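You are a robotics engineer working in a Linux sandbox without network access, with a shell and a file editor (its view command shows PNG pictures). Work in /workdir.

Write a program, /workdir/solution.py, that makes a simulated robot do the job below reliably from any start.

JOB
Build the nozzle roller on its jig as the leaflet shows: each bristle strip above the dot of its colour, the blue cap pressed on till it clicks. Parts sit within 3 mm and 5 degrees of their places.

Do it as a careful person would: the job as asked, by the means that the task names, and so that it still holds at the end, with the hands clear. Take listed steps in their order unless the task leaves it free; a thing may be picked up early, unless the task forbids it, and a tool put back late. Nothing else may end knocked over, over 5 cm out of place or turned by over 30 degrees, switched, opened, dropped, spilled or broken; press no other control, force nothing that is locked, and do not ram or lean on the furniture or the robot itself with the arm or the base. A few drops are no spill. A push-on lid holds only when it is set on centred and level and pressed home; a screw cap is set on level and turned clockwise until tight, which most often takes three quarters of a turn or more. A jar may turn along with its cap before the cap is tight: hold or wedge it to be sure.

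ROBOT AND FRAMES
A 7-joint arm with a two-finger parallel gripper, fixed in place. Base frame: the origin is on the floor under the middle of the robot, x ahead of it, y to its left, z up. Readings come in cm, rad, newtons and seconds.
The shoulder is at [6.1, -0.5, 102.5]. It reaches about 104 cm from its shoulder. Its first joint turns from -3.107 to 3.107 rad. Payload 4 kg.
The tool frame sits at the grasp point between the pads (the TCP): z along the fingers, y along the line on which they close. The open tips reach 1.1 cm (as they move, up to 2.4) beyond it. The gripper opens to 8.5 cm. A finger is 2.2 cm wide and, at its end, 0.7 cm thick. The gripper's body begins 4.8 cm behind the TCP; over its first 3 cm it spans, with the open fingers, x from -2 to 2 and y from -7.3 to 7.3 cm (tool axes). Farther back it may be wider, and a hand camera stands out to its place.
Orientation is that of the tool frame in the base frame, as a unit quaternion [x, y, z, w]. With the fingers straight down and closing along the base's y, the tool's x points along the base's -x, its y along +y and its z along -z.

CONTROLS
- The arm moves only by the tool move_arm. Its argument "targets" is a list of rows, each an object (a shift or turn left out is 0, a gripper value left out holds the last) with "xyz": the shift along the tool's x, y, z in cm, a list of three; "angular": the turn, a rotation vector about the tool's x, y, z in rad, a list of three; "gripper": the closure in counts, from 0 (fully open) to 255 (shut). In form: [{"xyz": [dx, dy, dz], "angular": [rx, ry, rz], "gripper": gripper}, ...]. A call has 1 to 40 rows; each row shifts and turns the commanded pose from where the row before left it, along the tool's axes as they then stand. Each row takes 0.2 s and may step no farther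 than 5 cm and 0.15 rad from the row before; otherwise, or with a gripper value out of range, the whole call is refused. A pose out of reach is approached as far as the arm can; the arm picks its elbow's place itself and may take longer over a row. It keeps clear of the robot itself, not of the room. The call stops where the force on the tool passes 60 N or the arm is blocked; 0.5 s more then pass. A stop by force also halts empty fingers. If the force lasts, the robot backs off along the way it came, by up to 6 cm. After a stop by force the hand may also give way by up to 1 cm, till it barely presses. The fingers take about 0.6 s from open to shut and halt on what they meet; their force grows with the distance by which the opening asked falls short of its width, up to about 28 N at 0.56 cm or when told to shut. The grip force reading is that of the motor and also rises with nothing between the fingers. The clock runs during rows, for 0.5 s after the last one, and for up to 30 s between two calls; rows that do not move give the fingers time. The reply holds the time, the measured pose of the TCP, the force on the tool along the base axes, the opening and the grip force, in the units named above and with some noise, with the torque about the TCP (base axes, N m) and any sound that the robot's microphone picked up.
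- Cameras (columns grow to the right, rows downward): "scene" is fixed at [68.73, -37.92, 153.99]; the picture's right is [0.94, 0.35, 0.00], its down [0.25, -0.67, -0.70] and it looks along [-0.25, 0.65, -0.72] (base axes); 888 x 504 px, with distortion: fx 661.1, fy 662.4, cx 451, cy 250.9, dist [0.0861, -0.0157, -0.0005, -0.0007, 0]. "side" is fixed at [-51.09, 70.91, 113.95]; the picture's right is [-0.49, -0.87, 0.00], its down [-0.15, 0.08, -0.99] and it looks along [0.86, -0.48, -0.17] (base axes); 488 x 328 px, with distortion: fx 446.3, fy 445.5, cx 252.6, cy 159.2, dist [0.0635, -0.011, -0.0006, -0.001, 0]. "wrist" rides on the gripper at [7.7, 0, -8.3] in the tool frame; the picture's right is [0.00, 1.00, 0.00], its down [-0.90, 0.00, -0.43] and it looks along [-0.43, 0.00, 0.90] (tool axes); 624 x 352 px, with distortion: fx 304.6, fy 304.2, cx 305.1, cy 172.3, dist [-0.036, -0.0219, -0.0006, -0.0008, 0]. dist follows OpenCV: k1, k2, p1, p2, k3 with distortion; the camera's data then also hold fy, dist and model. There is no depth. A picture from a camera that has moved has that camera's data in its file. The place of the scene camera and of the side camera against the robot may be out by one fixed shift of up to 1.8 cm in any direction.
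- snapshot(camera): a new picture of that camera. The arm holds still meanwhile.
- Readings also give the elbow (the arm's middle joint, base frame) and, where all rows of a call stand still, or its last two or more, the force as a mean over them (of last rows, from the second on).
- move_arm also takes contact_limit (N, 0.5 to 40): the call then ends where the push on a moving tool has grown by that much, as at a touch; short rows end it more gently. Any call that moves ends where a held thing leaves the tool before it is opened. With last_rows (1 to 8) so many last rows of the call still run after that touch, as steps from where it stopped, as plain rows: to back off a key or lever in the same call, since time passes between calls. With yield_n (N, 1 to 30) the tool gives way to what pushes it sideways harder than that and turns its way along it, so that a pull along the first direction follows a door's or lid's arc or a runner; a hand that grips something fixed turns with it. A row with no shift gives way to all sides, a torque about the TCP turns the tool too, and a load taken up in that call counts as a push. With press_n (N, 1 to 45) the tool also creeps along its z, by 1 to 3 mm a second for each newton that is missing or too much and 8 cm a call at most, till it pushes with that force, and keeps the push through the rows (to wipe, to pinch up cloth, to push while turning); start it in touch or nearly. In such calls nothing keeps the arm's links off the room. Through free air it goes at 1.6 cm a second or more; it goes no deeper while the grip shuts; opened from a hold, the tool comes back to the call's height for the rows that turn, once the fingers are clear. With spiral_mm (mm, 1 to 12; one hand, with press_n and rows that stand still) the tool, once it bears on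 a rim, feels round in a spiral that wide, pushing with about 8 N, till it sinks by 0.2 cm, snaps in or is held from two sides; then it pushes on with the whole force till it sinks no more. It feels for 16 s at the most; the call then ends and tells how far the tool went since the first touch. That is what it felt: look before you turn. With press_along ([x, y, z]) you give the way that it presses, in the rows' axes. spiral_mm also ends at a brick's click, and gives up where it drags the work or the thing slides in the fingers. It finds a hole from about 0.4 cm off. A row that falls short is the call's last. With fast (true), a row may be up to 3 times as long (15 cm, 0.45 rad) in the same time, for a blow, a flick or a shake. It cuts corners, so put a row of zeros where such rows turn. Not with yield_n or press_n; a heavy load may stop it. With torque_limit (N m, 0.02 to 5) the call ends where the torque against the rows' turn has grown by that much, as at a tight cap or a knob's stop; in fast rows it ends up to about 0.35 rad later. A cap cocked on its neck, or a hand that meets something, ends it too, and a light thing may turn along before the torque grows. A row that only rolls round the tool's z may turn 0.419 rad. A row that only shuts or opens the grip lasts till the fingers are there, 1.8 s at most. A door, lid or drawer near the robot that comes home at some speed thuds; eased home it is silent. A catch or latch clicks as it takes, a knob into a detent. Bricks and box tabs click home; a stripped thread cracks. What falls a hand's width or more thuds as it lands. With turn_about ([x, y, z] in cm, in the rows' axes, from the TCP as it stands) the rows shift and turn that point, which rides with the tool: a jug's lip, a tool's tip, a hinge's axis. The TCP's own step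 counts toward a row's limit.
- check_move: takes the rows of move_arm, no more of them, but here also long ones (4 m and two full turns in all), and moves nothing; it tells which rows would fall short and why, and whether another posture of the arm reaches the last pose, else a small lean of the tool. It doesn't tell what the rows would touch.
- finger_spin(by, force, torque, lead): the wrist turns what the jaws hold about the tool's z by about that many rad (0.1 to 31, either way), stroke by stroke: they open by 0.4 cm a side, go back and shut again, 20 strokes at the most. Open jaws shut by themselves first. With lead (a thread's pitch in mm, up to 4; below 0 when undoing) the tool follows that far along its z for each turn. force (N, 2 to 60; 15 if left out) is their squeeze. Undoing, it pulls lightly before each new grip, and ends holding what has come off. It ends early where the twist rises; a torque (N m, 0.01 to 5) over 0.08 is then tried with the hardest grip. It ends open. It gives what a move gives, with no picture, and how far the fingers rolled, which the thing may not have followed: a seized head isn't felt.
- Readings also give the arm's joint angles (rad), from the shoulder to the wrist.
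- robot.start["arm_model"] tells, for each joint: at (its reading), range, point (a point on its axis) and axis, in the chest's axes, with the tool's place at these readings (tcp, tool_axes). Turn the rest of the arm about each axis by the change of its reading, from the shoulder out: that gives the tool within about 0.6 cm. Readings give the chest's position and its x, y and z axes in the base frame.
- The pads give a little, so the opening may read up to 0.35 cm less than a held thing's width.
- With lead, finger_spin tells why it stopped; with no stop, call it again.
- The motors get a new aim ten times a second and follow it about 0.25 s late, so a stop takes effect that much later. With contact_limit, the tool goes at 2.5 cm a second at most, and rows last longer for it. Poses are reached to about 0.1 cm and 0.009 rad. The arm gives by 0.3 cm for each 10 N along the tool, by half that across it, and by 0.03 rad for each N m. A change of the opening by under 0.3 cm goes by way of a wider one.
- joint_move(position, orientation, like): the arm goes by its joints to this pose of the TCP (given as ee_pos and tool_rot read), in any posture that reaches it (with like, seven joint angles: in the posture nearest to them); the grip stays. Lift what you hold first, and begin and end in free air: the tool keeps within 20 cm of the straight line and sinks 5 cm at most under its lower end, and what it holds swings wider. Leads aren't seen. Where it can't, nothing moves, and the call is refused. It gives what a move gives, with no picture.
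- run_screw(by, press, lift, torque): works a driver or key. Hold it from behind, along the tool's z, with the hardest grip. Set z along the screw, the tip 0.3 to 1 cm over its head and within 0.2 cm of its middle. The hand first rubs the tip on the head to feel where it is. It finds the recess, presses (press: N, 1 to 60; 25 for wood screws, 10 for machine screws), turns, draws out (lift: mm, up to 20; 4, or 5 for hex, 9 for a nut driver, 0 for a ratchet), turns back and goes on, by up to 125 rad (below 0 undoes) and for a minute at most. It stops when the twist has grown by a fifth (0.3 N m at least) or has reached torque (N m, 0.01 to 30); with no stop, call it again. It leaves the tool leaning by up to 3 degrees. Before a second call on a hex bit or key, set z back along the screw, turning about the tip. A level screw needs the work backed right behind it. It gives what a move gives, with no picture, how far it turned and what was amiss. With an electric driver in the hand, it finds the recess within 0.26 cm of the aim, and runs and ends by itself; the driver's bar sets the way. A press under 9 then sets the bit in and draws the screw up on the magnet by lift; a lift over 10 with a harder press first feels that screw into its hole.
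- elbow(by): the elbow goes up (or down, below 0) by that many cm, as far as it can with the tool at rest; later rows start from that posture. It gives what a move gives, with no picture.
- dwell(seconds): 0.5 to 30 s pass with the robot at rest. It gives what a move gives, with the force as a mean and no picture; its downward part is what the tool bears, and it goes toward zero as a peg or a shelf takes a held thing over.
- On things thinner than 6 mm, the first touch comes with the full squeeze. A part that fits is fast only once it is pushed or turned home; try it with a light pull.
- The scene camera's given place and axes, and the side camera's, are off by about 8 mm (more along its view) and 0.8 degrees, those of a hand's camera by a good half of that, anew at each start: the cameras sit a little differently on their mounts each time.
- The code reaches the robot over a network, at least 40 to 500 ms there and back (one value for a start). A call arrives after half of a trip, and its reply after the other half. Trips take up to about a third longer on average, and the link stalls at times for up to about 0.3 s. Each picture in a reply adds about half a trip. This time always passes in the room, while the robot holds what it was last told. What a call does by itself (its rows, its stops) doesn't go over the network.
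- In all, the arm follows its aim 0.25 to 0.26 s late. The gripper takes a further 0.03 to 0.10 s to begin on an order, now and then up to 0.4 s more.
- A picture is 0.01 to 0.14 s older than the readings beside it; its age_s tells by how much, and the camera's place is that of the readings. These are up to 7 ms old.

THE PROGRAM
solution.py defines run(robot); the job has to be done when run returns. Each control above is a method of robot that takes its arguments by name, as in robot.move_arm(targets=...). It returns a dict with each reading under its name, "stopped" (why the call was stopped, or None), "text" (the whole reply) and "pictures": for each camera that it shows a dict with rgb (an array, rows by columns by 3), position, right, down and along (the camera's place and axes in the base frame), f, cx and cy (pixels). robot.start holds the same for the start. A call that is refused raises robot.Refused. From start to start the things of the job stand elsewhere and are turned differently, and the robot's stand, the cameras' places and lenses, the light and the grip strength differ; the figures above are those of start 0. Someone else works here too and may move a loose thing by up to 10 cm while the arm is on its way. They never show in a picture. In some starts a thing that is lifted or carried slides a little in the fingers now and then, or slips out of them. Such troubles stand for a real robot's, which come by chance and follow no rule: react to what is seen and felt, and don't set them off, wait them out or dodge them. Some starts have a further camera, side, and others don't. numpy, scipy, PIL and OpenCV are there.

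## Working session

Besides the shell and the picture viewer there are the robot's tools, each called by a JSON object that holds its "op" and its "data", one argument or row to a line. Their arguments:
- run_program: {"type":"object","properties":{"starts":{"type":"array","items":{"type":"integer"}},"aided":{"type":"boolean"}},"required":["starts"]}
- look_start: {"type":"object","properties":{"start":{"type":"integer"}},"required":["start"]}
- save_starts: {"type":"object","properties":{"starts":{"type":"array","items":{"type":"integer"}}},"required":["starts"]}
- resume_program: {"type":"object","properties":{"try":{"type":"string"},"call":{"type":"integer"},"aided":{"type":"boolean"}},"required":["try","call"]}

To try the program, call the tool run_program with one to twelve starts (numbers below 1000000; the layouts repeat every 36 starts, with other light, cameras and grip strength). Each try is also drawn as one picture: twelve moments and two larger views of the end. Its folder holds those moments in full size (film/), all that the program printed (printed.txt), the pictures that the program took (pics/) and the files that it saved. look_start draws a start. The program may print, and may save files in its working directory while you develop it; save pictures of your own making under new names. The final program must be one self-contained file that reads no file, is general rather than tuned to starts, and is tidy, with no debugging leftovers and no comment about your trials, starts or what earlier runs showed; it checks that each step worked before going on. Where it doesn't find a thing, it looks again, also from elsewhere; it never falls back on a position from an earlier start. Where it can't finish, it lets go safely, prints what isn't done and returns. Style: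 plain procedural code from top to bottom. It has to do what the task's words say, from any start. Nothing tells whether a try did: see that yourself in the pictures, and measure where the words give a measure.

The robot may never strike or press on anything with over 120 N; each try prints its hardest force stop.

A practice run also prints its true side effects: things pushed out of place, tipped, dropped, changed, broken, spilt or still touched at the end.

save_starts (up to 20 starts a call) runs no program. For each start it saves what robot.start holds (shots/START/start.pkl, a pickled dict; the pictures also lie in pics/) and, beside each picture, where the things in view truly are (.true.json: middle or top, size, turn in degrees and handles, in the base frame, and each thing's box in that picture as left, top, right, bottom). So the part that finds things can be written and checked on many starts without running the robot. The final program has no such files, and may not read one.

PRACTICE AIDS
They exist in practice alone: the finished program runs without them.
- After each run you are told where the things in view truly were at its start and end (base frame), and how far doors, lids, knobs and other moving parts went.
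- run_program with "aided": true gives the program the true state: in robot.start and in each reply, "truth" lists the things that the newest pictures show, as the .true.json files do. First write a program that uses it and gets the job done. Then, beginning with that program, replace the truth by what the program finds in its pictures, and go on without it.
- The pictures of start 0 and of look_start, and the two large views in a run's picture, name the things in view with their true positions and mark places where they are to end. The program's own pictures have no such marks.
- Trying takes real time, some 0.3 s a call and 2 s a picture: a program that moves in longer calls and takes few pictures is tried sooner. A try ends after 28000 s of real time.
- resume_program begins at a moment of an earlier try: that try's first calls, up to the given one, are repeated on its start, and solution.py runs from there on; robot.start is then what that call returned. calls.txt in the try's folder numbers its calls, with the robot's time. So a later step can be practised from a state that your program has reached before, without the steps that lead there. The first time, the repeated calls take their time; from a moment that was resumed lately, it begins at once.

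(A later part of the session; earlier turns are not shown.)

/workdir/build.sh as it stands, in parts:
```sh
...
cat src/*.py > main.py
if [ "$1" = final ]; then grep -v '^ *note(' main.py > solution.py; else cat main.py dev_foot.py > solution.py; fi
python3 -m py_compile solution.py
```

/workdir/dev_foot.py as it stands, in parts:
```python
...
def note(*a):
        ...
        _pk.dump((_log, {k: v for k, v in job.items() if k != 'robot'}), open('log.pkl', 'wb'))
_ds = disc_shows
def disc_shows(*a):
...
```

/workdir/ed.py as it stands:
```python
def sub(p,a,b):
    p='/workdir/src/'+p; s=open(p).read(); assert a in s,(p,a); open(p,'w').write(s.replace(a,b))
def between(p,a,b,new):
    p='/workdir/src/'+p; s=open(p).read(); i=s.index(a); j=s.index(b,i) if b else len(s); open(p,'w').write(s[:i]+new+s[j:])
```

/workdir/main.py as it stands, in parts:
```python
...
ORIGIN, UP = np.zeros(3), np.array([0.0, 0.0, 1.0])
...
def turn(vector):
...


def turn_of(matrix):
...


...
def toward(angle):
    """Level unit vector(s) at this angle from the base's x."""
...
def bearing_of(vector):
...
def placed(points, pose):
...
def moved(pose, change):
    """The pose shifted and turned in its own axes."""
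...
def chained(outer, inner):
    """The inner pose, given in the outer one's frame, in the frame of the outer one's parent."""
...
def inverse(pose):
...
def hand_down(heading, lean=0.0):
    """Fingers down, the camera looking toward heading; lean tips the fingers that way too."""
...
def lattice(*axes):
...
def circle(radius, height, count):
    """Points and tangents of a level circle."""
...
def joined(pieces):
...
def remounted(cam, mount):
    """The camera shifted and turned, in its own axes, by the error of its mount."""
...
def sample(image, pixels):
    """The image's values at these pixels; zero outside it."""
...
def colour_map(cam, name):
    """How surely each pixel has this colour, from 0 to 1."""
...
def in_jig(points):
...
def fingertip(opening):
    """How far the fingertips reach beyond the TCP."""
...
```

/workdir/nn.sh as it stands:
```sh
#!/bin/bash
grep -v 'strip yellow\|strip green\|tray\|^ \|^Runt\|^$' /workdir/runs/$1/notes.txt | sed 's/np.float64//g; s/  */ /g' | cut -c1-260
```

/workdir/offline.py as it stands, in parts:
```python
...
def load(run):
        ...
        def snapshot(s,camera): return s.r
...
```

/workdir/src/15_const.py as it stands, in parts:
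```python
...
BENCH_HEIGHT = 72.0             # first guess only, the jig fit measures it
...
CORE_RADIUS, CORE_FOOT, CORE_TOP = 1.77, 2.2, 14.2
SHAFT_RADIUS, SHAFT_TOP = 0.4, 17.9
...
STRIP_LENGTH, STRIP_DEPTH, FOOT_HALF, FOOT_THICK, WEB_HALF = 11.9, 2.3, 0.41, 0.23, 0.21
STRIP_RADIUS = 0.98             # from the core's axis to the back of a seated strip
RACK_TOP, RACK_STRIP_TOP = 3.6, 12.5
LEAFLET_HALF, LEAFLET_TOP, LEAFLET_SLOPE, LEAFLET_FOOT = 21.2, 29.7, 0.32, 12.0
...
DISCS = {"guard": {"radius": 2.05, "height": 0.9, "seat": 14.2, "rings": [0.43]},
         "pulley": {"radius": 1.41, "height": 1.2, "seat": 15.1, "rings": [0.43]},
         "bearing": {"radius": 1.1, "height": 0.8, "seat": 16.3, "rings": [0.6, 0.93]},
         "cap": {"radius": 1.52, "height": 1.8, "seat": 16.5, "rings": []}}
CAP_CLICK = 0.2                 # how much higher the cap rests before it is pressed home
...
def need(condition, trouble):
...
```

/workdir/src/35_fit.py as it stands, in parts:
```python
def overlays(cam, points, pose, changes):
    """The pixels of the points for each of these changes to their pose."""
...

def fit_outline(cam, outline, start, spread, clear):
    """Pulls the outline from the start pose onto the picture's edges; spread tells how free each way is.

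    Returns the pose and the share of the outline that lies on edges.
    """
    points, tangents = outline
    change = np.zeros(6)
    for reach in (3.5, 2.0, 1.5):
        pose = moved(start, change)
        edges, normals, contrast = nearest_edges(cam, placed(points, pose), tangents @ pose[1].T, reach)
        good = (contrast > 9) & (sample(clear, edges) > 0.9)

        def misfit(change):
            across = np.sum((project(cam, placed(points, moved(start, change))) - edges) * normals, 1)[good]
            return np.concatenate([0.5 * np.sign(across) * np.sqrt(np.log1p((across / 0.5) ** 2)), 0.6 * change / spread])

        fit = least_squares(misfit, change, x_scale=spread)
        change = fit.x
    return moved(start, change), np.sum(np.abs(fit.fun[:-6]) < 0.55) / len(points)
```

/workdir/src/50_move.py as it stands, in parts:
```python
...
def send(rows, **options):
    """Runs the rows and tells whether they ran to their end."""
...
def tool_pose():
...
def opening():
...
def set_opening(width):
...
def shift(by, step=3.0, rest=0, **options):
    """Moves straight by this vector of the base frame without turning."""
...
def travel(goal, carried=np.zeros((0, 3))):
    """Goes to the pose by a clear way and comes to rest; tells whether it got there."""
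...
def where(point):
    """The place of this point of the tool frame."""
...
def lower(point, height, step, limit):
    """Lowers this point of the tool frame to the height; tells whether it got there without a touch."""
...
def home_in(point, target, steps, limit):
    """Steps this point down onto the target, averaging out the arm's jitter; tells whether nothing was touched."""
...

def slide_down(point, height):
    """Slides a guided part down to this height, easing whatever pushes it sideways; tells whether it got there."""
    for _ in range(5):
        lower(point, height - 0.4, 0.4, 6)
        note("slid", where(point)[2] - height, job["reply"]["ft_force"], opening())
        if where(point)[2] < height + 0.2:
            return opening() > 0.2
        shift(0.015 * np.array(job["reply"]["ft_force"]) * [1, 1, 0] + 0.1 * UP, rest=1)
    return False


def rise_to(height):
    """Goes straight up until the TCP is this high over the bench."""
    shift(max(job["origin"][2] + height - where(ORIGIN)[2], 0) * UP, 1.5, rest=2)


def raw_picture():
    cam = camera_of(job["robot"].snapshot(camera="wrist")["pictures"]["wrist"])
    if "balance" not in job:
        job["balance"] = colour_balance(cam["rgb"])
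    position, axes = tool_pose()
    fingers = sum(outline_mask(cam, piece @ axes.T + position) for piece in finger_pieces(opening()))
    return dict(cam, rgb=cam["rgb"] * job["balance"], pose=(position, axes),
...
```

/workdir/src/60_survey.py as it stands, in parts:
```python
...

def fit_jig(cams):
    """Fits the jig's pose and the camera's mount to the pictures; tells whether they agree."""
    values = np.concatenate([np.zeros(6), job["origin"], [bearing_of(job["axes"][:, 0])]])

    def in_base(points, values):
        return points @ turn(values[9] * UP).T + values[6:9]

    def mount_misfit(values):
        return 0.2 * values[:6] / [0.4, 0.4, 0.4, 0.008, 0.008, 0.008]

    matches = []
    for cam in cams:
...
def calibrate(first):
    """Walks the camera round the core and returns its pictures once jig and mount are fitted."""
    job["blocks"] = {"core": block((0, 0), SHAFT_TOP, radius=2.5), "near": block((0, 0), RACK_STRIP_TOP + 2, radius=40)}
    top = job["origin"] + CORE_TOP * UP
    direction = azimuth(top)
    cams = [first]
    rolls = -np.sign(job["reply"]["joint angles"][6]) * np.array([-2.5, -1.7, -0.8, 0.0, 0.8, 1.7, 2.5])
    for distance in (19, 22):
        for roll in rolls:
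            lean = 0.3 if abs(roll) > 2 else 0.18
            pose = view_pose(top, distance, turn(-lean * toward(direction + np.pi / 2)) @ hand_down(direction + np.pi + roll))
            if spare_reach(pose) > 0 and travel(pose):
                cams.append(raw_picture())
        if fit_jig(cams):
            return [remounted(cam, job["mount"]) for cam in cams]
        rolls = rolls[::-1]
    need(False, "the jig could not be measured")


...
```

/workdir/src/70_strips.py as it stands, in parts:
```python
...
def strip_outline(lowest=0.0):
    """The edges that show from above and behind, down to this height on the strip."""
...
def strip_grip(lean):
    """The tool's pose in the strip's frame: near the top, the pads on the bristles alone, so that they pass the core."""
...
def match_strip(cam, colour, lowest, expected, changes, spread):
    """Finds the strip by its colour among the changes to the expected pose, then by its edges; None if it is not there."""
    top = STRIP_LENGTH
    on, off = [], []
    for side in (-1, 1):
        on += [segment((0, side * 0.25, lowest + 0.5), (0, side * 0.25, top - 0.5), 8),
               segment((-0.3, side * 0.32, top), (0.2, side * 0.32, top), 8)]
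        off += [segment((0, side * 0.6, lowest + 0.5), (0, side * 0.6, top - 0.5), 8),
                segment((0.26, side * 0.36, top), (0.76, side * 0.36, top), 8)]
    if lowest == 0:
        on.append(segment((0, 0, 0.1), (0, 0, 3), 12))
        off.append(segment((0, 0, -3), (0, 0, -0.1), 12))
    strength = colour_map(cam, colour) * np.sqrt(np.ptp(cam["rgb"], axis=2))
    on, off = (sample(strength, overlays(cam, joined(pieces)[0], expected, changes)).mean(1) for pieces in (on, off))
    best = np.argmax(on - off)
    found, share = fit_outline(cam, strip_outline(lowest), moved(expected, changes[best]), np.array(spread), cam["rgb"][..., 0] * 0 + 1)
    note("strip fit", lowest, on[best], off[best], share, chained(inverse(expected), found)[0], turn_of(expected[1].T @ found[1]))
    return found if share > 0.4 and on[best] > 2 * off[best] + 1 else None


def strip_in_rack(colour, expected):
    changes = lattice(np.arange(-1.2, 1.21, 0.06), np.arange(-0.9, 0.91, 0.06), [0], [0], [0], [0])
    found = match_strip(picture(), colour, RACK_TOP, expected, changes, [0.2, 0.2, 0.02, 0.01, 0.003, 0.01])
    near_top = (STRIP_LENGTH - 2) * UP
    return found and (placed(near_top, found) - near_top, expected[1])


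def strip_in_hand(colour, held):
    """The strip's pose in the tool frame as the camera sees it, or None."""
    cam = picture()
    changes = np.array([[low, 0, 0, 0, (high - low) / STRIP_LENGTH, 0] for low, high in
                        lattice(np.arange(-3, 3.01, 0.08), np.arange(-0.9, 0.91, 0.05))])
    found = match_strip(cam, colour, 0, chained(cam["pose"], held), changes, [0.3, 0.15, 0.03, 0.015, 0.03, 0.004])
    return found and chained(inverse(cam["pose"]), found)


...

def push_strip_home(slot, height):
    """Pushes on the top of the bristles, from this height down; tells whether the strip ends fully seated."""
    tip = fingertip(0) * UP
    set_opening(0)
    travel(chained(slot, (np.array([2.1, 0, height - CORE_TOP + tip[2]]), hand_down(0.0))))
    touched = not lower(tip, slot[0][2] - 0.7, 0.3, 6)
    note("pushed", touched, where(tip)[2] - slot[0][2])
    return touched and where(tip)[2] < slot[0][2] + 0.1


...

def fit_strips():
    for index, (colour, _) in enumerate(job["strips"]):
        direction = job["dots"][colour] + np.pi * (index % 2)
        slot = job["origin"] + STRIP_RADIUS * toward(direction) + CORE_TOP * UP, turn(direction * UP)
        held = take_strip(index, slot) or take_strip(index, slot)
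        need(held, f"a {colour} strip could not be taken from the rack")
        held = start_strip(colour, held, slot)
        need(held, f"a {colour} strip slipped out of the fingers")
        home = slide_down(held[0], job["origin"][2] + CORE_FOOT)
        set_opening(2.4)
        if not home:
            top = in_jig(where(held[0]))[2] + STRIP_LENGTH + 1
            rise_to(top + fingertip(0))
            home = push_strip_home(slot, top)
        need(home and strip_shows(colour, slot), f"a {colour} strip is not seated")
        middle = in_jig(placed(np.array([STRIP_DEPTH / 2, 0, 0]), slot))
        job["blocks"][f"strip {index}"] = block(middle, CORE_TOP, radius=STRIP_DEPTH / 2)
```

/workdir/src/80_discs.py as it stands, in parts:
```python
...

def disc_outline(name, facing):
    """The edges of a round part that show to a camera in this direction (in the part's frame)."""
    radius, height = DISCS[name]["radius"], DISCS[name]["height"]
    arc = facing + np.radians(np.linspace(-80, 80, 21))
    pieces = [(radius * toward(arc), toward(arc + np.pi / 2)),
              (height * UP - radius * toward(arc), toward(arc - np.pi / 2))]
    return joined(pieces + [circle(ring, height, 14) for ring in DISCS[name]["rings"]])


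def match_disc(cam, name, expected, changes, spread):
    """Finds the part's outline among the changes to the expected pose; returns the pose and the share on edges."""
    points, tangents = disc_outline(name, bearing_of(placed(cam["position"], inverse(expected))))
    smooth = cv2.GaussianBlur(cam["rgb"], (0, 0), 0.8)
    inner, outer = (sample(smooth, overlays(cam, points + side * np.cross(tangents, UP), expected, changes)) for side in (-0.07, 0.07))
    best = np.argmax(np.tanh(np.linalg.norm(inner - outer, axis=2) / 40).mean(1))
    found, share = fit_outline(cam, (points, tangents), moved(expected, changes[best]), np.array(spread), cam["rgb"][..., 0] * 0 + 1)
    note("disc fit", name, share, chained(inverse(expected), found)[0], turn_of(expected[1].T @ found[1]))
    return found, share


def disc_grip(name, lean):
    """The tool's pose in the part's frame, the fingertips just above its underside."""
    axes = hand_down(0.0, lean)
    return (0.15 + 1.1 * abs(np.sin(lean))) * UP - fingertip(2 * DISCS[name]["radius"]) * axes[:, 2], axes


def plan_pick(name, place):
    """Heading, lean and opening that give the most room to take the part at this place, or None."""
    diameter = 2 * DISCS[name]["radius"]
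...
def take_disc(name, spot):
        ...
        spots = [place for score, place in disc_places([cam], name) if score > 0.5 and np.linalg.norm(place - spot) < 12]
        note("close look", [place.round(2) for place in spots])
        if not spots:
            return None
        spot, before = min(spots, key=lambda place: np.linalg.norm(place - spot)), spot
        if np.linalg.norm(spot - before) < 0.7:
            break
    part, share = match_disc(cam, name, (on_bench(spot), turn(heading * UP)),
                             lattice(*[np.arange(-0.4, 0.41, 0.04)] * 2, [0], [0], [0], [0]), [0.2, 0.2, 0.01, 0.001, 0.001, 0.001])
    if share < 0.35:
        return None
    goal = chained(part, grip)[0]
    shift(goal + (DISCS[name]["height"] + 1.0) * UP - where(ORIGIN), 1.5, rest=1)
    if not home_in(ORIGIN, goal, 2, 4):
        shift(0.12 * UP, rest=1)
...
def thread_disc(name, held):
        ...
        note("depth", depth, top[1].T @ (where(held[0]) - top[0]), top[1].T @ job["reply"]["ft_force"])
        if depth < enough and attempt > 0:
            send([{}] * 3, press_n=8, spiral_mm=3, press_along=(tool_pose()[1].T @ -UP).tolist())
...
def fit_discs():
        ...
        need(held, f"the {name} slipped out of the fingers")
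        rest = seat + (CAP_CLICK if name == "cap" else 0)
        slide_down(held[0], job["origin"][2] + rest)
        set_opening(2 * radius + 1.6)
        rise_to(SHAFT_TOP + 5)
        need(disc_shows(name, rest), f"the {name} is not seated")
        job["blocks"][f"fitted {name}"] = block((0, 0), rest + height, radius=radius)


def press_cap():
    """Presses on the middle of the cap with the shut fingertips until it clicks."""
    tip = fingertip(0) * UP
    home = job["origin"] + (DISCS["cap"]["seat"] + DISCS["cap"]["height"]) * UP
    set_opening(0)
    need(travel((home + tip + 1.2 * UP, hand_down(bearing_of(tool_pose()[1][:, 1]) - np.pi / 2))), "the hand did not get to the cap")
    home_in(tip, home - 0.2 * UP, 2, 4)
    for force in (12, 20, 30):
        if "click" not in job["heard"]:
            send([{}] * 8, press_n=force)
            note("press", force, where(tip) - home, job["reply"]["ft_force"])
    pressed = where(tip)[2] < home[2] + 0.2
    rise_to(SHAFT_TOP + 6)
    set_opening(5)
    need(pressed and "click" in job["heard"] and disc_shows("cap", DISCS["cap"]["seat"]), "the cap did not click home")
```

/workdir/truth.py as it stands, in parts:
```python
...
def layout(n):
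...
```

```bash
cd /workdir && cat > e30.py <<'EOF'
from ed import *
s=open('dev_foot.py').read(); open('dev_foot.py','w').write(s[:s.index('_ds = disc_shows')])
between('15_const.py','DISCS = ','# Hue','''DISCS = {"guard": {"radius": 2.05, "height": 0.9, "seat": 14.2},
         "pulley": {"radius": 1.41, "height": 1.2, "seat": 15.1},
         "bearing": {"radius": 1.1, "height": 0.8, "seat": 16.3},
         "cap": {"radius": 1.52, "height": 1.8, "seat": 16.5}}
BORE_RADIUS = 0.43
SEAL_INNER, SEAL_OUTER, SEAL_TOP = 0.6, 0.94, 0.72    # the bearing's black ring

''')
sub('15_const.py','RACK_TOP, RACK','STRIP_PINCH = np.array([1.75, 0.0, 10.4])     # the middle of the patch that the pads hold\nRACK_TOP, RACK')
sub('35_fit.py','start, spread, clear):','start, spread):')
sub('35_fit.py','good = (contrast > 9) & (sample(clear, edges) > 0.9)','good = contrast > 9')

between('50_move.py','def slide_down','def rise_to','''def slide_down(point, height):
    """Slides a guided part down to this height, easing whatever pushes it sideways."""
    for limit in (6, 9, 12):
        lower(point, height - 0.4, 0.4, limit)
        note("slid", where(point)[2] - height, job["reply"]["ft_force"], opening())
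        if where(point)[2] < height + 0.25:
            return
        shift(0.03 * np.array(job["reply"]["ft_force"]) * [1, 1, 0] + 0.1 * UP, rest=1)


def feel_top(place, heading, start):
    """Lowers the shut fingertips from this far above the place; returns how far above it they touch, or None."""
    tip = fingertip(0) * UP
    set_opening(0)
    need(travel((place + tip + start * UP, hand_down(heading))), "the hand did not get to where it was to feel")
    if lower(tip, place[2] + 0.9, 0.3, 5) and home_in(tip, place - 0.7 * UP, 1, 3):
        return None
    note("felt", where(tip) - place, job["reply"]["ft_force"])
    return where(tip)[2] - place[2]


''')

sub('60_survey.py','''def fit_jig(cams):
    """Fits the jig's pose and the camera's mount to the pictures; tells whether they agree."""
    values = np.concatenate([np.zeros(6), job["origin"], [bearing_of(job["axes"][:, 0])]])
''','''def fit_jig(cams, height, doubt):
    """Fits the jig's pose and the camera's mount to the pictures and to a bench height; tells whether they agree."""
    values = np.concatenate([job["mount"], job["origin"], [bearing_of(job["axes"][:, 0])]])
''')
sub('60_survey.py','''    def mount_misfit(values):
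        return 0.2 * values[:6] / [0.4, 0.4, 0.4, 0.008, 0.008, 0.008]
''','''    def mount_misfit(values):
        return 0.2 * np.append(values[:6] / [0.4, 0.4, 0.4, 0.008, 0.008, 0.008], np.full(20, (values[8] - height) / doubt))
''')
sub('60_survey.py','''        if fit_jig(cams):
            return [remounted(cam, job["mount"]) for cam in cams]
''','''        if fit_jig(cams, BENCH_HEIGHT, 10):
            heading = bearing_of(tool_pose()[1][:, 1]) - np.pi / 2
            higher = feel_top(job["origin"] + SHAFT_TOP * UP, heading, 1.5)
            rise_to(SHAFT_TOP + 8)
            set_opening(8.5)
            if higher is not None and fit_jig(cams, job["origin"][2] + higher, 0.03):
                return [remounted(cam, job["mount"]) for cam in cams]
''')

between('70_strips.py','    strength = colour_map','def strip_in_rack','''    strength = colour_map(cam, colour) * np.sqrt(np.ptp(cam["rgb"], axis=2))
    pinch = chained(expected, (STRIP_PINCH, np.eye(3)))
    on, off = (sample(strength, overlays(cam, joined(pieces)[0] - STRIP_PINCH, pinch, changes)).mean(1) for pieces in (on, off))
    best = np.argmax(on - off)
    points, tangents = strip_outline(lowest)
    found, share = fit_outline(cam, (points - STRIP_PINCH, tangents), moved(pinch, changes[best]), np.array(spread))
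    note("strip fit", lowest, on[best], off[best], share, chained(inverse(pinch), found)[0], turn_of(expected[1].T @ found[1]))
    return chained(found, (-STRIP_PINCH, np.eye(3))) if share > 0.4 and on[best] > 2 * off[best] + 1 else None


''')
sub('70_strips.py','''    near_top = (STRIP_LENGTH - 2) * UP
    return found and (placed(near_top, found) - near_top, expected[1])''','''    return found and (placed(STRIP_PINCH, found) - expected[1] @ STRIP_PINCH, expected[1])''')
between('70_strips.py','    changes = np.array([[low','    return found and chained(inv','''    changes = lattice([0], [0], np.arange(-2.4, 1.21, 0.08), [0], np.arange(-0.36, 0.361, 0.008), [0])
    found = match_strip(cam, colour, 0, chained(cam["pose"], held), changes, [0.04, 0.15, 0.4, 0.015, 0.03, 0.004])
''')
between('70_strips.py','def push_strip_home','def fit_strips','')
between('70_strips.py','        home = slide_down','        middle = in_jig','''        slide_down(held[0], job["origin"][2] + CORE_FOOT)
        set_opening(2.4)
        top = in_jig(where(ORIGIN))[2] + 3.0
        rise_to(top + fingertip(0))
        proud = feel_top(placed(np.array([2.2, 0, 0]), slot), direction, top - CORE_TOP)
        need(proud is not None and abs(proud) < 0.25, f"a {colour} strip is not seated")
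''')

between('80_discs.py','def disc_outline','def disc_grip','''def disc_outline(name, facing):
    """The edges of a round part that show to a camera in this direction (in the part's frame)."""
    radius, height = DISCS[name]["radius"], DISCS[name]["height"]
    if name == "bearing":
        inner, outer = circle(SEAL_INNER, SEAL_TOP, 24), circle(SEAL_OUTER, SEAL_TOP, 24)
        return joined([(inner[0], -inner[1]), outer])
    arc = facing + np.radians(np.linspace(-80, 80, 21))
    pieces = [(radius * toward(arc), toward(arc + np.pi / 2)),
              (height * UP - radius * toward(arc), toward(arc - np.pi / 2))]
    return joined(pieces if name == "cap" else pieces + [circle(BORE_RADIUS, height, 14)])


def match_disc(cam, name, expected, changes, spread):
    """Finds the part's outline among the changes to the expected pose; returns the pose and how well it shows."""
    points, tangents = disc_outline(name, bearing_of(placed(cam["position"], inverse(expected))))
    smooth = cv2.GaussianBlur(cam["rgb"], (0, 0), 0.6)
    inner, outer = (sample(smooth, overlays(cam, points + side * np.cross(tangents, UP), expected, changes))
                    for side in (-0.08, 0.08))
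    if name == "bearing":
        scores = np.tanh(np.log((outer.mean(2) + 5) / (inner.mean(2) + 5)) / 0.4).mean(1)
    else:
        scores = np.tanh(np.linalg.norm(inner - outer, axis=2) / 40).mean(1)
    found, share = fit_outline(cam, (points, tangents), moved(expected, changes[np.argmax(scores)]), np.array(spread))
    note("disc fit", name, scores.max(), share, chained(inverse(expected), found)[0], turn_of(expected[1].T @ found[1]))
    return found, min(share, scores.max())


''')
sub('80_discs.py','''                             lattice(*[np.arange(-0.4, 0.41, 0.04)] * 2, [0], [0], [0], [0]), [0.2, 0.2, 0.01''','''                             lattice(*[np.arange(-0.8, 0.81, 0.04)] * 2, [0], [0], [0], [0]), [0.2, 0.2, 0.01''')
sub('80_discs.py','if depth < enough and attempt > 0:','if depth < enough and (depth > -0.15 or attempt > 0):')
sub('80_discs.py','''        rest = seat + (CAP_CLICK if name == "cap" else 0)
        slide_down(held[0], job["origin"][2] + rest)''','''        job["heard"] = ""
        slide_down(held[0], job["origin"][2] + seat)''')
sub('80_discs.py','disc_shows(name, rest)','disc_shows(name, seat)')
sub('80_discs.py','rest + height','seat + height')
between('80_discs.py','def press_cap',None,'''def press_cap():
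    """Presses on the middle of the cap with the shut fingertips until it clicks."""
    tip = fingertip(0) * UP
    home = job["origin"] + (DISCS["cap"]["seat"] + DISCS["cap"]["height"]) * UP
    need(feel_top(home, bearing_of(tool_pose()[1][:, 1]) - np.pi / 2, 1.5) is not None, "the cap is gone")
    for force in (15, 25, 40):
        send([{}] * 8, press_n=force)
        note("press", force, where(tip) - home, job["reply"]["ft_force"])
        clicked = "snap" in job["heard"] or "click" in job["heard"]
        if clicked:
            break
    pressed = where(tip)[2] < home[2] + 0.2
    rise_to(SHAFT_TOP + 5)
    set_opening(5)
    need(pressed and clicked and disc_shows("cap", DISCS["cap"]["seat"]), "the cap did not click home")
''')
EOF
python3 e30.py && ./build.sh && cat > u23.py <<'EOF'
from offline import *
import truth
for run,ns,st in (('012_start0',(160,167,176),0),('012_start30',(151,158,167),30)):
    log,job,cams=load(run)
    o,R,parts,L=truth.layout(st)
    for i,n in enumerate(ns):
        c=M.remounted(cams[n],job['mount'])
        g=M.disc_grip('bearing',0)
        P=[(parts['bearing']*[1,1,0]+job['origin']*[0,0,1],np.eye(3)),M.chained(c['pose'],M.inverse(g)),(job['origin']+16.3*M.UP,np.eye(3))][i]
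        M.match_disc(c,'bearing',P,M.lattice(*[np.arange(-0.8,0.81,0.04)]*2,[0],[0],[0],[0]),[0.2,0.2,0.01,0.001,0.001,0.001])
log,job,cams=load('012_start24')
for n,col in ((51,'yellow'),(72,'green'),(77,'green')):
    c=M.remounted(cams[n],job['mount']); M.picture=lambda: c
    M.strip_in_hand(col,M.inverse(M.strip_grip(-0.157)))
for h in (71.785,72):
    M.job.update(axes=job['axes']@M.turn(0*M.UP)); 
    M.fit_jig([cams[n] for n in cams if n<=18],h,0.03)
EOF
python3 u23.py
```

```text
disc fit bearing 0.86731887 0.854 [0.008 0.09  0.   ] [ 0. -0.  0.]
disc fit bearing 0.9713853 0.708 [ 0.196 -0.013  0.   ] [-0. -0.  0.]
disc fit bearing 0.7640676 0.625 [-0.084  0.025  0.   ] [0. 0. 0.]
disc fit bearing 0.8430428 1.0 [-0.054 -0.057 -0.001] [-0. -0. -0.]
disc fit bearing 0.9619975 0.688 [ 0.218  0.017 -0.   ] [ 0. -0.  0.]
disc fit bearing 0.76638633 0.604 [-0.059 -0.033  0.001] [-0.  0.  0.]
strip fit 0 9.040561 0.10817129 0.875 [-0.004  0.03   0.411] [ 0.003  0.302 -0.001]
strip fit 0 6.5231905 0.1454923 0.839 [ 0.03  -0.038  0.039] [0.001 0.286 0.   ]
strip fit 0 6.210572 0.09410426 0.839 [ 0.016 -0.045  0.118] [-0.001  0.287  0.   ]
jig 764 0.189 [-3.4800e-01 -8.4000e-02 -2.1200e-01  0.0000e+00  3.0000e-03  2.0000e-03
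  7.0092e+01  1.9142e+01  7.1786e+01  7.8500e-01]
jig 762 0.196 [-3.3200e-01  3.6000e-02 -3.4600e-01  1.0000e-03  3.0000e-03  3.0000e-03
  7.0051e+01  1.9132e+01  7.1989e+01  7.8300e-01]
```

```bash
cd /workdir && sed -i 's/strip_grip(-0.157)/strip_grip(0.157)/' u23.py && python3 u23.py | grep 'strip fit'; cat > sm.sh <<'EOF'
#!/bin/bash
# compact anomaly summary of runs
for d in /workdir/runs/$1*; do python3 /workdir/sm.py $d; done
EOF
chmod +x sm.sh; cat > sm.py <<'EOF'
import sys,re,numpy as np
d=sys.argv[1]; L=open(d+'/notes.txt').read().replace('np.float64','').replace('np.float32','').splitlines()
num=lambda s:[float(x) for x in re.findall(r'-?\d+\.?\d*(?:e-?\d+)?',s)]
out=[]; felt=[]; z=[]
for l in L:
    m=re.match(r'\[(\d+) (\d+)s\] (.*)',l)
    if not m: continue
    n,t,b=m.groups(); b=re.sub(r' +',' ',b); v=num(b); flag=False
    if b.startswith('jig'): z.append(round(v[10],2))
    elif b.startswith('felt'): felt.append(round(v[2],2))
    elif b.startswith('strip fit'): flag=v[3]<0.55 or max(map(abs,v[4:7]))>0.22 or max(map(abs,v[7:10]))>0.014
    elif b.startswith('disc fit'): flag=min(v[:2])<0.48 or max(map(abs,v[2:5]))>0.2
    elif b.startswith('depth'): flag=v[0]<0.9
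    elif b.startswith('slid'): flag=abs(v[0])>0.2
    elif b.startswith('gripped'): flag=max(map(abs,v[4:7]))>0.2 or not any(abs(v[0]-w)<0.13 for w in (0.41,4.05,2.85,2.11,3.01))
    elif b.startswith('close look'): flag=len(v)==0
    elif b.startswith('discs'): flag=v[0]>3
    elif b.startswith('press'): flag=v[0]>15
    elif b.startswith('HEARD'): flag='snap' not in b
    elif b.startswith(('STOP','CRASH','spiral','!')): flag=True
    if flag: out.append(f'  {n} {b[:150]}')
print(d.split('/')[-1],t+'s','z',z,'felt',felt); print('\n'.join(out[:14]),end='\n' if out else '')
if 'CRASH' in ''.join(L): print('  ',[l for l in L if l.strip()][-1][:150])
EOF
```

```text
strip fit 0 9.115783 0.15818176 0.839 [-0.009  0.028 -0.05 ] [ 0.004 -0.002 -0.   ]
strip fit 0 6.48114 0.074892476 0.857 [ 0.011 -0.035 -0.248] [ 0.001 -0.025  0.   ]
strip fit 0 6.299271 0.12136208 0.839 [-0.002 -0.045 -0.207] [-0.001 -0.023  0.   ]
```

{"op": "run_program", "data": {
  "starts": [1,7,11,15,24,28]
}}

```text
start 1: the program ran to its end; ended at 423 s after 210 calls; force stops 0; side effects: none; picture: runs/015_start1/film.png
truly, at the start (base frame, cm): yellow bristle strip middle [44.9, 34.3, 78.5], turned -45.0 degrees; green bristle strip middle [52.0, 41.4, 78.5], turned -45.0 degrees; yellow bristle strip middle [55.5, 44.9, 78.5], turned -45.0 degrees; green bristle strip middle [48.4, 37.8, 78.5], turned -45.0 degrees; red thread guard middle [65.0, 20.3, 72.4], turned -1.0 degrees; white toothed pulley middle [55.3, 52.4, 72.6], turned -146.0 degrees; sealed bearing middle [61.6, 43.6, 72.4], turned 173.0 degrees; blue bearing cap middle [75.6, 31.0, 72.9], turned -31.0 degrees
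truly, at the end (base frame, cm): yellow bristle strip middle [61.5, 34.7, 80.2], turned 135.0 degrees; green bristle strip middle [61.5, 31.8, 80.2], turned -135.0 degrees; yellow bristle strip middle [64.4, 31.7, 80.1], turned -45.0 degrees; green bristle strip middle [64.4, 34.7, 80.2], turned 45.0 degrees; red thread guard middle [63.0, 33.3, 86.6], turned -26.0 degrees; white toothed pulley middle [63.0, 33.2, 87.7], turned -175.0 degrees; sealed bearing middle [62.9, 33.3, 88.7], turned 154.0 degrees; blue bearing cap middle [62.9, 33.2, 89.4], turned -32.0 degrees; leaflet middle [77.1, 47.9, 86.8], turned -45.0 degrees; red scrap tray middle [37.3, 48.7, 73.2], turned -45.0 degrees; electric cross screwdriver middle [41.6, 68.5, 87.9], turned -45.0 degrees; way bar (green end pushed in: it drives in; red: o middle [42.0, 68.9, 82.8], slid to -0.5 (shut -0.5, open 0.5); electric cross screwdriver shaft middle [41.6, 68.5, 77.5], turned to 0.0 degrees (shut 0.0, open 360.0)
truly, parts that move: way bar (green end pushed in: it drives in; red: o slides from -5 (shut) to 5 (open) mm: -5 at the start, -5 to -5 on the way, -5 at the end; electric cross screwdriver shaft turns from 0 (shut) to 360 (open) degrees: 0 at the start, 0 to 0 on the way, 0 at the end

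start 7: the program ran to its end; ended at 75 s after 35 calls; force stops 0; side effects: none; picture: runs/015_start7/film.png
truly, at the start (base frame, cm): yellow bristle strip middle [44.9, 34.3, 78.5], turned -45.0 degrees; green bristle strip middle [52.0, 41.4, 78.5], turned -45.0 degrees; yellow bristle strip middle [55.5, 44.9, 78.5], turned -45.0 degrees; green bristle strip middle [48.4, 37.8, 78.5], turned -45.0 degrees; red thread guard middle [52.9, 18.0, 72.4], turned -114.0 degrees; white toothed pulley middle [45.4, 26.0, 72.6], turned -111.0 degrees; sealed bearing middle [55.3, 52.7, 72.4], turned -40.0 degrees; blue bearing cap middle [60.9, 25.0, 72.9], turned -65.0 degrees; red belt middle [22.6, 53.0, 74.1], turned -45.0 degrees
truly, at the end (base frame, cm): yellow bristle strip middle [44.9, 34.3, 78.5], turned -43.0 degrees; green bristle strip middle [52.0, 41.4, 78.5], turned -45.0 degrees; yellow bristle strip middle [55.5, 44.9, 78.5], turned -45.0 degrees; green bristle strip middle [48.4, 37.8, 78.5], turned -45.0 degrees; red thread guard middle [52.9, 18.0, 72.4], turned -114.0 degrees; white toothed pulley middle [45.4, 26.0, 72.6], turned -111.0 degrees; sealed bearing middle [55.3, 52.7, 72.4], turned -40.0 degrees; blue bearing cap middle [60.9, 25.0, 72.9], turned -65.0 degrees; leaflet middle [71.6, 50.8, 86.8], turned -49.0 degrees; red scrap tray middle [37.3, 48.7, 73.2], turned -45.0 degrees; electric cross screwdriver middle [41.6, 68.5, 87.9], turned -45.0 degrees; way bar (green end pushed in: it drives in; red: o middle [42.0, 68.9, 82.8], slid to -0.5 (shut -0.5, open 0.5); electric cross screwdriver shaft middle [41.6, 68.5, 77.5], turned to 0.0 degrees (shut 0.0, open 360.0)
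truly, parts that move: way bar (green end pushed in: it drives in; red: o slides from -5 (shut) to 5 (open) mm: -5 at the start, -5 to -5 on the way, -5 at the end; electric cross screwdriver shaft turns from 0 (shut) to 360 (open) degrees: 0 at the start, 0 to 0 on the way, 0 at the end
^^^^^^^^^^^^^^^^^^^^^^
  File "solution.py", line 50, in need
    raise RuntimeError(trouble)
RuntimeError: a yellow strip slipped out of the fingers

start 11: the program ran to its end; ended at 409 s after 207 calls; force stops 0; side effects: none; picture: runs/015_start11/film.png
truly, at the start (base frame, cm): yellow bristle strip middle [41.4, 16.6, 78.5], turned -45.0 degrees; green bristle strip middle [48.4, 23.7, 78.5], turned -45.0 degrees; yellow bristle strip middle [52.0, 27.2, 78.5], turned -45.0 degrees; green bristle strip middle [44.9, 20.2, 78.5], turned -45.0 degrees; red thread guard middle [50.6, 1.4, 72.4], turned -146.0 degrees; white toothed pulley middle [62.8, 24.0, 72.6], turned 111.0 degrees; sealed bearing middle [70.9, 9.2, 72.4], turned 91.0 degrees; blue bearing cap middle [53.4, 36.1, 72.9], turned 69.0 degrees; electric cross screwdriver middle [38.1, 50.9, 87.9], turned -45.0 degrees; way bar (green end pushed in: it drives in; red: o middle [38.4, 51.2, 82.8], slid to -0.5 (shut -0.5, open 0.5); red scrap tray middle [33.8, 31.0, 73.2], turned -45.0 degrees; electric cross screwdriver shaft middle [38.1, 50.8, 77.5], turned to 0.0 degrees (shut 0.0, open 360.0); cross head screw middle [21.0, 48.7, 78.1], turned -45.0 degrees; red belt middle [19.0, 35.3, 74.1], turned -45.0 degrees; cross head screw middle [23.4, 53.1, 78.1], turned -45.0 degrees; grey sole plate middle [14.0, 54.6, 78.6], turned -45.0 degrees
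truly, at the end (base frame, cm): yellow bristle strip middle [57.9, 17.0, 80.2], turned 135.0 degrees; green bristle strip middle [57.9, 14.1, 80.2], turned -135.0 degrees; yellow bristle strip middle [60.8, 14.0, 80.2], turned -45.0 degrees; green bristle strip middle [60.9, 17.0, 80.2], turned 45.0 degrees; red thread guard middle [59.4, 15.6, 86.6], turned -137.0 degrees; white toothed pulley middle [59.4, 15.6, 87.7], turned 135.0 degrees; blue bearing cap middle [59.4, 15.6, 89.4], turned 83.0 degrees; leaflet middle [73.6, 30.2, 86.8], turned -45.0 degrees; red scrap tray middle [33.8, 31.0, 73.2], turned -45.0 degrees; electric cross screwdriver middle [38.1, 50.9, 87.9], turned -45.0 degrees; way bar (green end pushed in: it drives in; red: o middle [38.4, 51.2, 82.8], slid to -0.5 (shut -0.5, open 0.5); electric cross screwdriver shaft middle [38.1, 50.8, 77.5], turned to 0.0 degrees (shut 0.0, open 360.0)
truly, parts that move: way bar (green end pushed in: it drives in; red: o slides from -5 (shut) to 5 (open) mm: -5 at the start, -5 to -5 on the way, -5 at the end; electric cross screwdriver shaft turns from 0 (shut) to 360 (open) degrees: 0 at the start, 0 to 0 on the way, 0 at the end

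start 15: the program ran to its end; ended at 398 s after 207 calls; force stops 0; side effects: none; picture: runs/015_start15/film.png
truly, at the start (base frame, cm): yellow bristle strip middle [41.4, 37.8, 78.5], turned -45.0 degrees; green bristle strip middle [48.4, 44.9, 78.5], turned -45.0 degrees; yellow bristle strip middle [52.0, 48.4, 78.5], turned -45.0 degrees; green bristle strip middle [44.9, 41.4, 78.5], turned -45.0 degrees; red thread guard middle [48.1, 28.3, 72.4], turned -82.0 degrees; white toothed pulley middle [71.2, 39.0, 72.6], turned 135.0 degrees; sealed bearing middle [56.9, 13.5, 72.4], turned 57.0 degrees; blue bearing cap middle [73.1, 30.7, 72.9], turned 180.0 degrees; red belt middle [19.0, 56.5, 74.1], turned -45.0 degrees
truly, at the end (base frame, cm): yellow bristle strip middle [57.9, 38.2, 80.2], turned 136.0 degrees; green bristle strip middle [57.9, 35.3, 80.2], turned -135.0 degrees; yellow bristle strip middle [60.9, 35.3, 80.2], turned -45.0 degrees; green bristle strip middle [60.9, 38.3, 80.2], turned 45.0 degrees; red thread guard middle [59.4, 36.8, 86.6], turned -87.0 degrees; white toothed pulley middle [59.3, 36.8, 87.7], turned 159.0 degrees; sealed bearing middle [59.4, 36.8, 88.7], turned 81.0 degrees; blue bearing cap middle [59.4, 36.8, 89.6], turned -167.0 degrees; leaflet middle [73.6, 51.4, 86.8], turned -45.0 degrees; red scrap tray middle [33.8, 52.2, 73.2], turned -45.0 degrees; electric cross screwdriver middle [38.1, 72.1, 87.9], turned -45.0 degrees; way bar (green end pushed in: it drives in; red: o middle [38.4, 72.4, 82.8], slid to -0.5 (shut -0.5, open 0.5); electric cross screwdriver shaft middle [38.1, 72.0, 77.5], turned to 0.0 degrees (shut 0.0, open 360.0)
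truly, parts that move: way bar (green end pushed in: it drives in; red: o slides from -5 (shut) to 5 (open) mm: -5 at the start, -5 to -5 on the way, -5 at the end; electric cross screwdriver shaft turns from 0 (shut) to 360 (open) degrees: 0 at the start, 0 to 0 on the way, 0 at the end

start 24: the program ran to its end; ended at 425 s after 211 calls; force stops 0; side effects: none; picture: runs/015_start24/film.png
truly, at the start (base frame, cm): yellow bristle strip middle [52.0, 20.1, 78.5], turned -45.0 degrees; green bristle strip middle [59.1, 27.2, 78.5], turned -45.0 degrees; yellow bristle strip middle [62.6, 30.8, 78.5], turned -45.0 degrees; green bristle strip middle [55.5, 23.7, 78.5], turned -45.0 degrees; red thread guard middle [60.6, 10.2, 72.4], turned 30.0 degrees; white toothed pulley middle [64.4, 23.7, 72.6], turned -153.0 degrees; sealed bearing middle [68.6, 31.9, 72.4], turned -2.0 degrees; blue bearing cap middle [73.7, 9.3, 72.9], turned -43.0 degrees; electric cross screwdriver middle [48.7, 54.4, 87.9], turned -45.0 degrees; red belt middle [29.6, 38.8, 74.1], turned -45.0 degrees; cross head screw middle [31.6, 52.3, 78.1], turned -45.0 degrees; way bar (green end pushed in: it drives in; red: o middle [49.1, 54.7, 82.8], slid to -0.5 (shut -0.5, open 0.5); cross head screw middle [34.0, 56.6, 78.1], turned -45.0 degrees; red scrap tray middle [44.4, 34.5, 73.2], turned -45.0 degrees; grey sole plate middle [24.6, 58.1, 78.6], turned -45.0 degrees; purple roller middle [14.1, 49.8, 74.3], turned -45.0 degrees
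truly, at the end (base frame, cm): yellow bristle strip middle [68.5, 20.6, 80.2], turned 135.0 degrees; green bristle strip middle [68.6, 17.6, 80.1], turned -135.0 degrees; yellow bristle strip middle [71.5, 17.6, 80.2], turned -43.0 degrees; green bristle strip middle [71.4, 20.6, 80.2], turned 45.0 degrees; red thread guard middle [70.0, 19.1, 86.6], turned -18.0 degrees; white toothed pulley middle [70.0, 19.1, 87.7], turned -172.0 degrees; sealed bearing middle [70.0, 19.1, 88.7], turned -101.0 degrees; blue bearing cap middle [70.0, 19.1, 89.4], turned -24.0 degrees; leaflet middle [82.0, 34.9, 86.8], turned -45.0 degrees; red scrap tray middle [44.4, 34.5, 73.2], turned -45.0 degrees; electric cross screwdriver middle [48.7, 54.4, 87.9], turned -45.0 degrees; way bar (green end pushed in: it drives in; red: o middle [49.1, 54.7, 82.8], slid to -0.5 (shut -0.5, open 0.5); electric cross screwdriver shaft middle [48.7, 54.3, 77.5], turned to 0.0 degrees (shut 0.0, open 360.0)
truly, parts that move: way bar (green end pushed in: it drives in; red: o slides from -5 (shut) to 5 (open) mm: -5 at the start, -5 to -5 on the way, -5 at the end; electric cross screwdriver shaft turns from 0 (shut) to 360 (open) degrees: 0 at the start, 0 to 0 on the way, 0 at the end

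start 28: the program ran to its end; ended at 621 s after 245 calls; force stops 0; side effects: none; picture: runs/015_start28/film.png
truly, at the start (base frame, cm): yellow bristle strip middle [37.8, 20.2, 78.5], turned -45.0 degrees; green bristle strip middle [44.9, 27.2, 78.5], turned -45.0 degrees; yellow bristle strip middle [48.4, 30.8, 78.5], turned -45.0 degrees; green bristle strip middle [41.4, 23.7, 78.5], turned -45.0 degrees; red thread guard middle [59.7, -0.6, 72.4], turned 174.0 degrees; white toothed pulley middle [56.1, 31.9, 72.6], turned -89.0 degrees; sealed bearing middle [48.1, 24.1, 72.4], turned 26.0 degrees; blue bearing cap middle [66.8, 3.5, 72.9], turned 71.0 degrees; electric cross screwdriver middle [34.6, 54.4, 87.9], turned -45.0 degrees
truly, at the end (base frame, cm): yellow bristle strip middle [54.4, 20.6, 80.2], turned 135.0 degrees; green bristle strip middle [54.4, 17.7, 80.1], turned -135.0 degrees; yellow bristle strip middle [57.3, 17.6, 80.2], turned -45.0 degrees; green bristle strip middle [57.3, 20.6, 80.2], turned 45.0 degrees; red thread guard middle [55.9, 19.1, 86.6], turned 168.0 degrees; white toothed pulley middle [55.9, 19.1, 87.7], turned -67.0 degrees; sealed bearing middle [48.1, 24.1, 72.4], turned 26.0 degrees; blue bearing cap middle [66.8, 3.5, 72.9], turned 71.0 degrees; red belt middle [15.5, 38.8, 74.1], turned -45.0 degrees; red scrap tray middle [30.3, 34.5, 73.2], turned -45.0 degrees; purple roller middle [0.0, 49.8, 74.3], turned -45.0 degrees; electric cross screwdriver shaft middle [34.5, 54.3, 77.5], turned to 0.0 degrees (shut 0.0, open 360.0); way bar (green end pushed in: it drives in; red: o middle [34.9, 54.7, 82.8], slid to -0.5 (shut -0.5, open 0.5); grey sole plate middle [10.5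, 58.1, 78.6], turned -45.0 degrees; electric cross screwdriver middle [34.6, 54.4, 87.9], turned -45.0 degrees
truly, parts that move: way bar (green end pushed in: it drives in; red: o slides from -5 (shut) to 5 (open) mm: -5 at the start, -5 to -5 on the way, -5 at the end; electric cross screwdriver shaft turns from 0 (shut) to 360 (open) degrees: 0 at the start, 0 to 0 on the way, 0 at the end
^^^^^^^^^^^^^^^^^^^^^^^^^^^^
  File "solution.py", line 50, in need
    raise RuntimeError(trouble)
RuntimeError: the hand did not get to the bearing
```

```bash
cd /workdir && ./sm.sh 015
```

```text
015_start1 423s z [72.06, 72.07] felt [0.02, -0.21, -0.19, -0.19, -0.19, 0.07]
  66 slid 7.731 [-2.4, 2.0, -2.4] 0.41
  139 depth 0.231 [-0.02 -0.022 -0.231] [-0.707 3.111 -0.4 ]
  140 spiral [-0.012 0.038 -3.858] ol's z of: [5.236, -1.396]
  173 disc fit bearing 0.966 0.333 [-0.048 -0.132 0.011] [-0. -0.004 0. ]
  178 depth -0.011 [-0.087 0.019 0.011] [-0.82 -0.22 1.1 ]
  179 STOP stopped in row 3: it sank and bears again, or is held from two sides; the commanded pose is now the measured one
  179 spiral [-0.049 -0.028 -1.579] on: [0.01, 0.0, 102.49]
015_start11 408s z [71.94, 72.08] felt [0.15, -0.2, -0.22, -0.21, -0.19, 0.04]
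  65 slid -0.245 [0.5, -0.4, 1.4] 0.38
  175 depth 0.092 [ 0.033 -0.052 -0.092] [-1.249 0.749 0.4 ]
  176 STOP stopped in row 3: it sank and bears again, or is held from two sides; the commanded pose is now the measured one
  176 spiral [ 0.124 0.004 -1.77 ] : [0.02, -0.01, 102.46]
015_start15 398s z [72.1, 72.09] felt [-0.0, -0.24, -0.21, -0.19, -0.23, 0.06]
  156 depth 0.145 [ 0.027 0.025 -0.145] [ 1.3 -0.2 0.5]
  157 STOP stopped in row 3: it sank and bears again, or is held from two sides; the commanded pose is now the measured one
  157 spiral [ 0.075 0.005 -2.824] n: [0.01, 0.01, 102.48]
  164 disc fit bearing 0.805 0.938 [ 0.235 -0.249 -0.001] [ 0. 0. -0.]
  183 disc fit cap 0.47 0.69 [ 0.056 0.02 -0. ] [ 0. -0. 0.]
015_start24 425s z [72.06, 72.06] felt [0.0, -0.18, -0.17, -0.19, -0.2, 0.07]
  37 strip fit 0 9.176 0.111 0.804 [-0.02 -0.013 -0.184] [-0.005 -0.016 -0. ]
  127 discs 4 {'guard': [(1.0, [-12.9, 0.4])], 'pulley': [(0.94, [-0.7, 7.1]), (0.27, [-9.7, -31.8])], 'bearing': [(0.72, [8.0, 10.3]), (0.52, [-32.5, -31.9
015_start28 621s z [71.87, 72.07] felt [0.23, -0.2, -0.18, -0.19, -0.19]
  133 discs 8 {'guard': [(1.0, [-11.1, -16.7])], 'pulley': [(1.0, [9.2, 8.9])], 'bearing': [(0.8, [-24.8, 27.4]), (0.72, [-24.9, 25.8])], 'cap': [(0.99, [-3
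  140 gripped 0.01 [0.5, 0.3, 0.9] [-0.036 0.008 -0.016]
  158 discs 8 {'guard': [(1.0, [-7.5, -10.7])], 'pulley': [(1.0, [9.2, 8.8])], 'bearing': [(0.74, [-24.8, 27.9]), (0.68, [-24.8, 25.8])], 'cap': [(0.99, [-3
  165 gripped 4.22 [-0.2, 0.1, -0.2] [0.033 0.052 0.003]
  200 close look []
  214 discs 7 {'bearing': [(0.62, [-2.0, 8.9]), (0.47, [-29.6, 5.1])], 'cap': [(1.0, [-3.3, -18.8])]}
  218 close look []
  221 close look []
  237 discs 8 {'bearing': [(0.86, [-24.9, 27.9]), (0.62, [-24.9, 25.6])], 'cap': [(1.0, [-3.3, -18.7])]}
  240 close look []
  245 CRASH Traceback (most recent call last):
   RuntimeError: the hand did not get to the bearing
015_start7 75s z [71.96, 72.09] felt [0.14]
  34 STOP stopped in row 6: the held thing left the tool; the commanded pose is now the measured one
  35 CRASH Traceback (most recent call last):
   RuntimeError: a yellow strip slipped out of the fingers
```

```bash
cd /workdir && for s in 15 11 1; do ./nn.sh 015_start$s | tail -7; done; python3 - <<'EOF'
import pickle,numpy as np
for s in (15,11):
    log,job=pickle.load(open(f'runs/015_start{s}/log.pkl','rb'))
    for n,name,k,r in log[-16:]:
        if name!='snapshot': print(n,len(k.get('targets',[])),{a:b for a,b in k.items() if a!='targets'},np.round(r['ee_pos'],2),r['ft_force'],r['grip_width'],r.get('heard'),(r['stopped'] or '')[:40])
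    print(job['origin'])
EOF
```

```text
[195 383s] depth 1.048 [-0.034 0.01 -1.048] [-0.283 0.283 0.1 ]
[196 385s] slid 0.103 [-0.1, -0.2, 1.4] 3.06
[199 387s] disc fit cap 0.84 0.643 [-0.024 0.014 -0.001] [-0. -0. 0.]
[203 391s] HEARD snap
[203 393s] felt [-0.085 -0.014 0.061] [0.3, 0.0, -0.1]
[204 395s] press 15 [-0.062 -0.009 0.021] [-3.5, -2.0, 13.8]
[207 398s] disc fit cap 0.857 0.762 [-0.017 -0.006 -0.004] [-0. -0. -0.]
[195 394s] depth 1.164 [ 0.009 0.018 -1.164] [1.352 0.362 0.9 ]
[196 395s] slid 0.096 [-0.2, -0.4, 0.4] 3.03
[199 398s] disc fit cap 0.898 0.833 [ 0.046 0.05 -0.001] [ 0. 0. -0.]
[203 404s] felt [ 0.003 -0.021 0.041] [-0.9, 0.9, 1.0]
[204 404s] HEARD snap
[204 406s] press 15 [ 0.041 -0.005 -0.089] [-3.9, 0.0, 14.7]
[207 408s] disc fit cap 0.906 0.786 [ 0.023 0.036 -0.003] [ 0. -0. -0.]
[198 408s] depth 1.144 [ 0.087 -0.017 -1.144] [-0.046 0.72 0.8 ]
[199 409s] slid 0.077 [0.0, -0.9, 4.2] 3.06
[202 412s] disc fit cap 0.883 0.69 [-0.032 0.033 -0.001] [0. 0. 0.]
[206 418s] felt [-0.057 0.087 0.071] [-1.0, -0.7, 1.0]
[207 418s] HEARD snap
[207 420s] press 15 [-0.053 0.101 -0.079] [-4.3, -2.3, 15.0]
[210 423s] disc fit cap 0.882 0.714 [ 0.03 0.066 -0.001] [ 0. -0. -0.]
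192 2 {'contact_limit': 3} [59.29 36.63 93.41] [-0.7, 0.1, -0.5] 3.06 None 
193 3 {'contact_limit': 3} [59.22 36.73 93.01] [-0.4, 0.5, -0.5] 3.06 None 
194 2 {'contact_limit': 3} [59.26 36.6  92.78] [-0.6, -0.4, -0.3] 3.06 None 
195 9 {'contact_limit': 5} [59.31 36.67 91.59] [0.4, 0.0, 0.1] 3.06 None 
196 2 {'contact_limit': 6} [59.32 36.69 91.34] [-0.1, -0.2, 1.4] 3.06 None stopped in row 2: the force on the tool 
197 2 {} [59.32 36.69 91.34] [0.1, -0.7, 0.7] 4.67 None 
198 5 {} [59.29 36.67 95.  ] [0.0, -0.1, 0.7] 4.66 None 
200 2 {} [59.28 36.67 94.98] [-0.5, -0.6, -0.1] 0.0 None 
201 4 {} [59.39 36.75 94.31] [0.2, 0.1, -0.2] 0.0 None 
202 3 {'contact_limit': 5} [59.44 36.76 93.65] [0.0, 0.4, 1.1] 0.0 None 
203 7 {'contact_limit': 3} [59.28 36.77 92.85] [0.3, 0.0, -0.1] 0.0 snap stopped in row 5: the force on the tool 
204 8 {'press_n': 15} [59.29 36.77 92.81] [-3.5, -2.0, 13.8] 0.0 None 
205 4 {} [59.34 36.81 93.88] [0.0, 0.3, -0.7] 0.0 None 
206 2 {} [59.34 36.81 93.88] [-0.2, 0.3, 0.6] 4.93 None 
[59.36352931 36.78844845 72.09283805]
192 2 {'contact_limit': 3} [59.43 15.53 93.13] [-0.1, -0.1, -0.4] 3.03 None 
193 2 {'contact_limit': 3} [59.45 15.53 92.94] [0.7, -1.1, 0.4] 3.03 None 
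194 2 {'contact_limit': 3} [59.42 15.53 92.66] [-0.5, -0.8, -0.1] 3.03 None 
195 9 {'contact_limit': 5} [59.36 15.54 91.35] [0.0, 1.4, 0.9] 3.03 None 
196 2 {'contact_limit': 6} [59.41 15.55 91.21] [-0.2, -0.4, 0.4] 3.03 None stopped in row 2: the force on the tool 
197 2 {} [59.41 15.55 91.21] [-0.1, 0.6, 0.1] 4.69 None 
198 5 {} [59.34 15.5  94.99] [-0.6, 0.2, -0.8] 4.69 None 
200 2 {} [59.34 15.5  94.99] [0.0, 0.5, -0.4] 0.0 None 
201 4 {} [59.4  15.54 94.31] [0.6, 0.2, -0.1] 0.0 None 
202 3 {'contact_limit': 5} [59.42 15.53 93.57] [-0.1, -1.8, 1.1] 0.0 None 
203 6 {'contact_limit': 3} [59.45 15.54 92.82] [-0.9, 0.9, 1.0] 0.0 None stopped in row 5: the force on the tool 
204 8 {'press_n': 15} [59.48 15.55 92.69] [-3.9, 0.0, 14.7] 0.0 snap 
205 4 {} [59.45 15.53 94.08] [0.2, 0.1, 0.2] 0.0 None 
206 2 {} [59.45 15.53 94.07] [-0.3, 0.4, 0.3] 4.96 None 
[59.44773112 15.56788854 72.08250352]
```

```bash
cd /workdir && cp solution.py dev_last.py && cat main.py > solution.py && cat >> solution.py <<'EOF'

def note(*a): pass
def run(robot):
    job.update(robot=robot, reply=robot.start, heard="")
    def show(w):
        r=job['reply']; c=[t['centre'] for t in robot.snapshot(camera='wrist')['truth'] if 'cap' in t['name']]
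        print(w,np.round(r['ee_pos'],2),r['ft_force'],r['grip_width'],r.get('heard'),c)
    shift(np.array([59.36,36.79,91.2])-where(ORIGIN),1.0,rest=2); send([{"gripper":255},{},{}]); show('grip')
    shift(0.6*UP,0.1,contact_limit=6); show('pull')
    set_opening(5); shift(np.array([59.36,36.79,94.2])-where(ORIGIN),1.0,rest=2); set_opening(0)
    for f in (15,25,40):
        send([{}]*8,press_n=f); show(f)
    shift(3*UP); set_opening(5); show('end')
EOF
```

```text
(no output)
```

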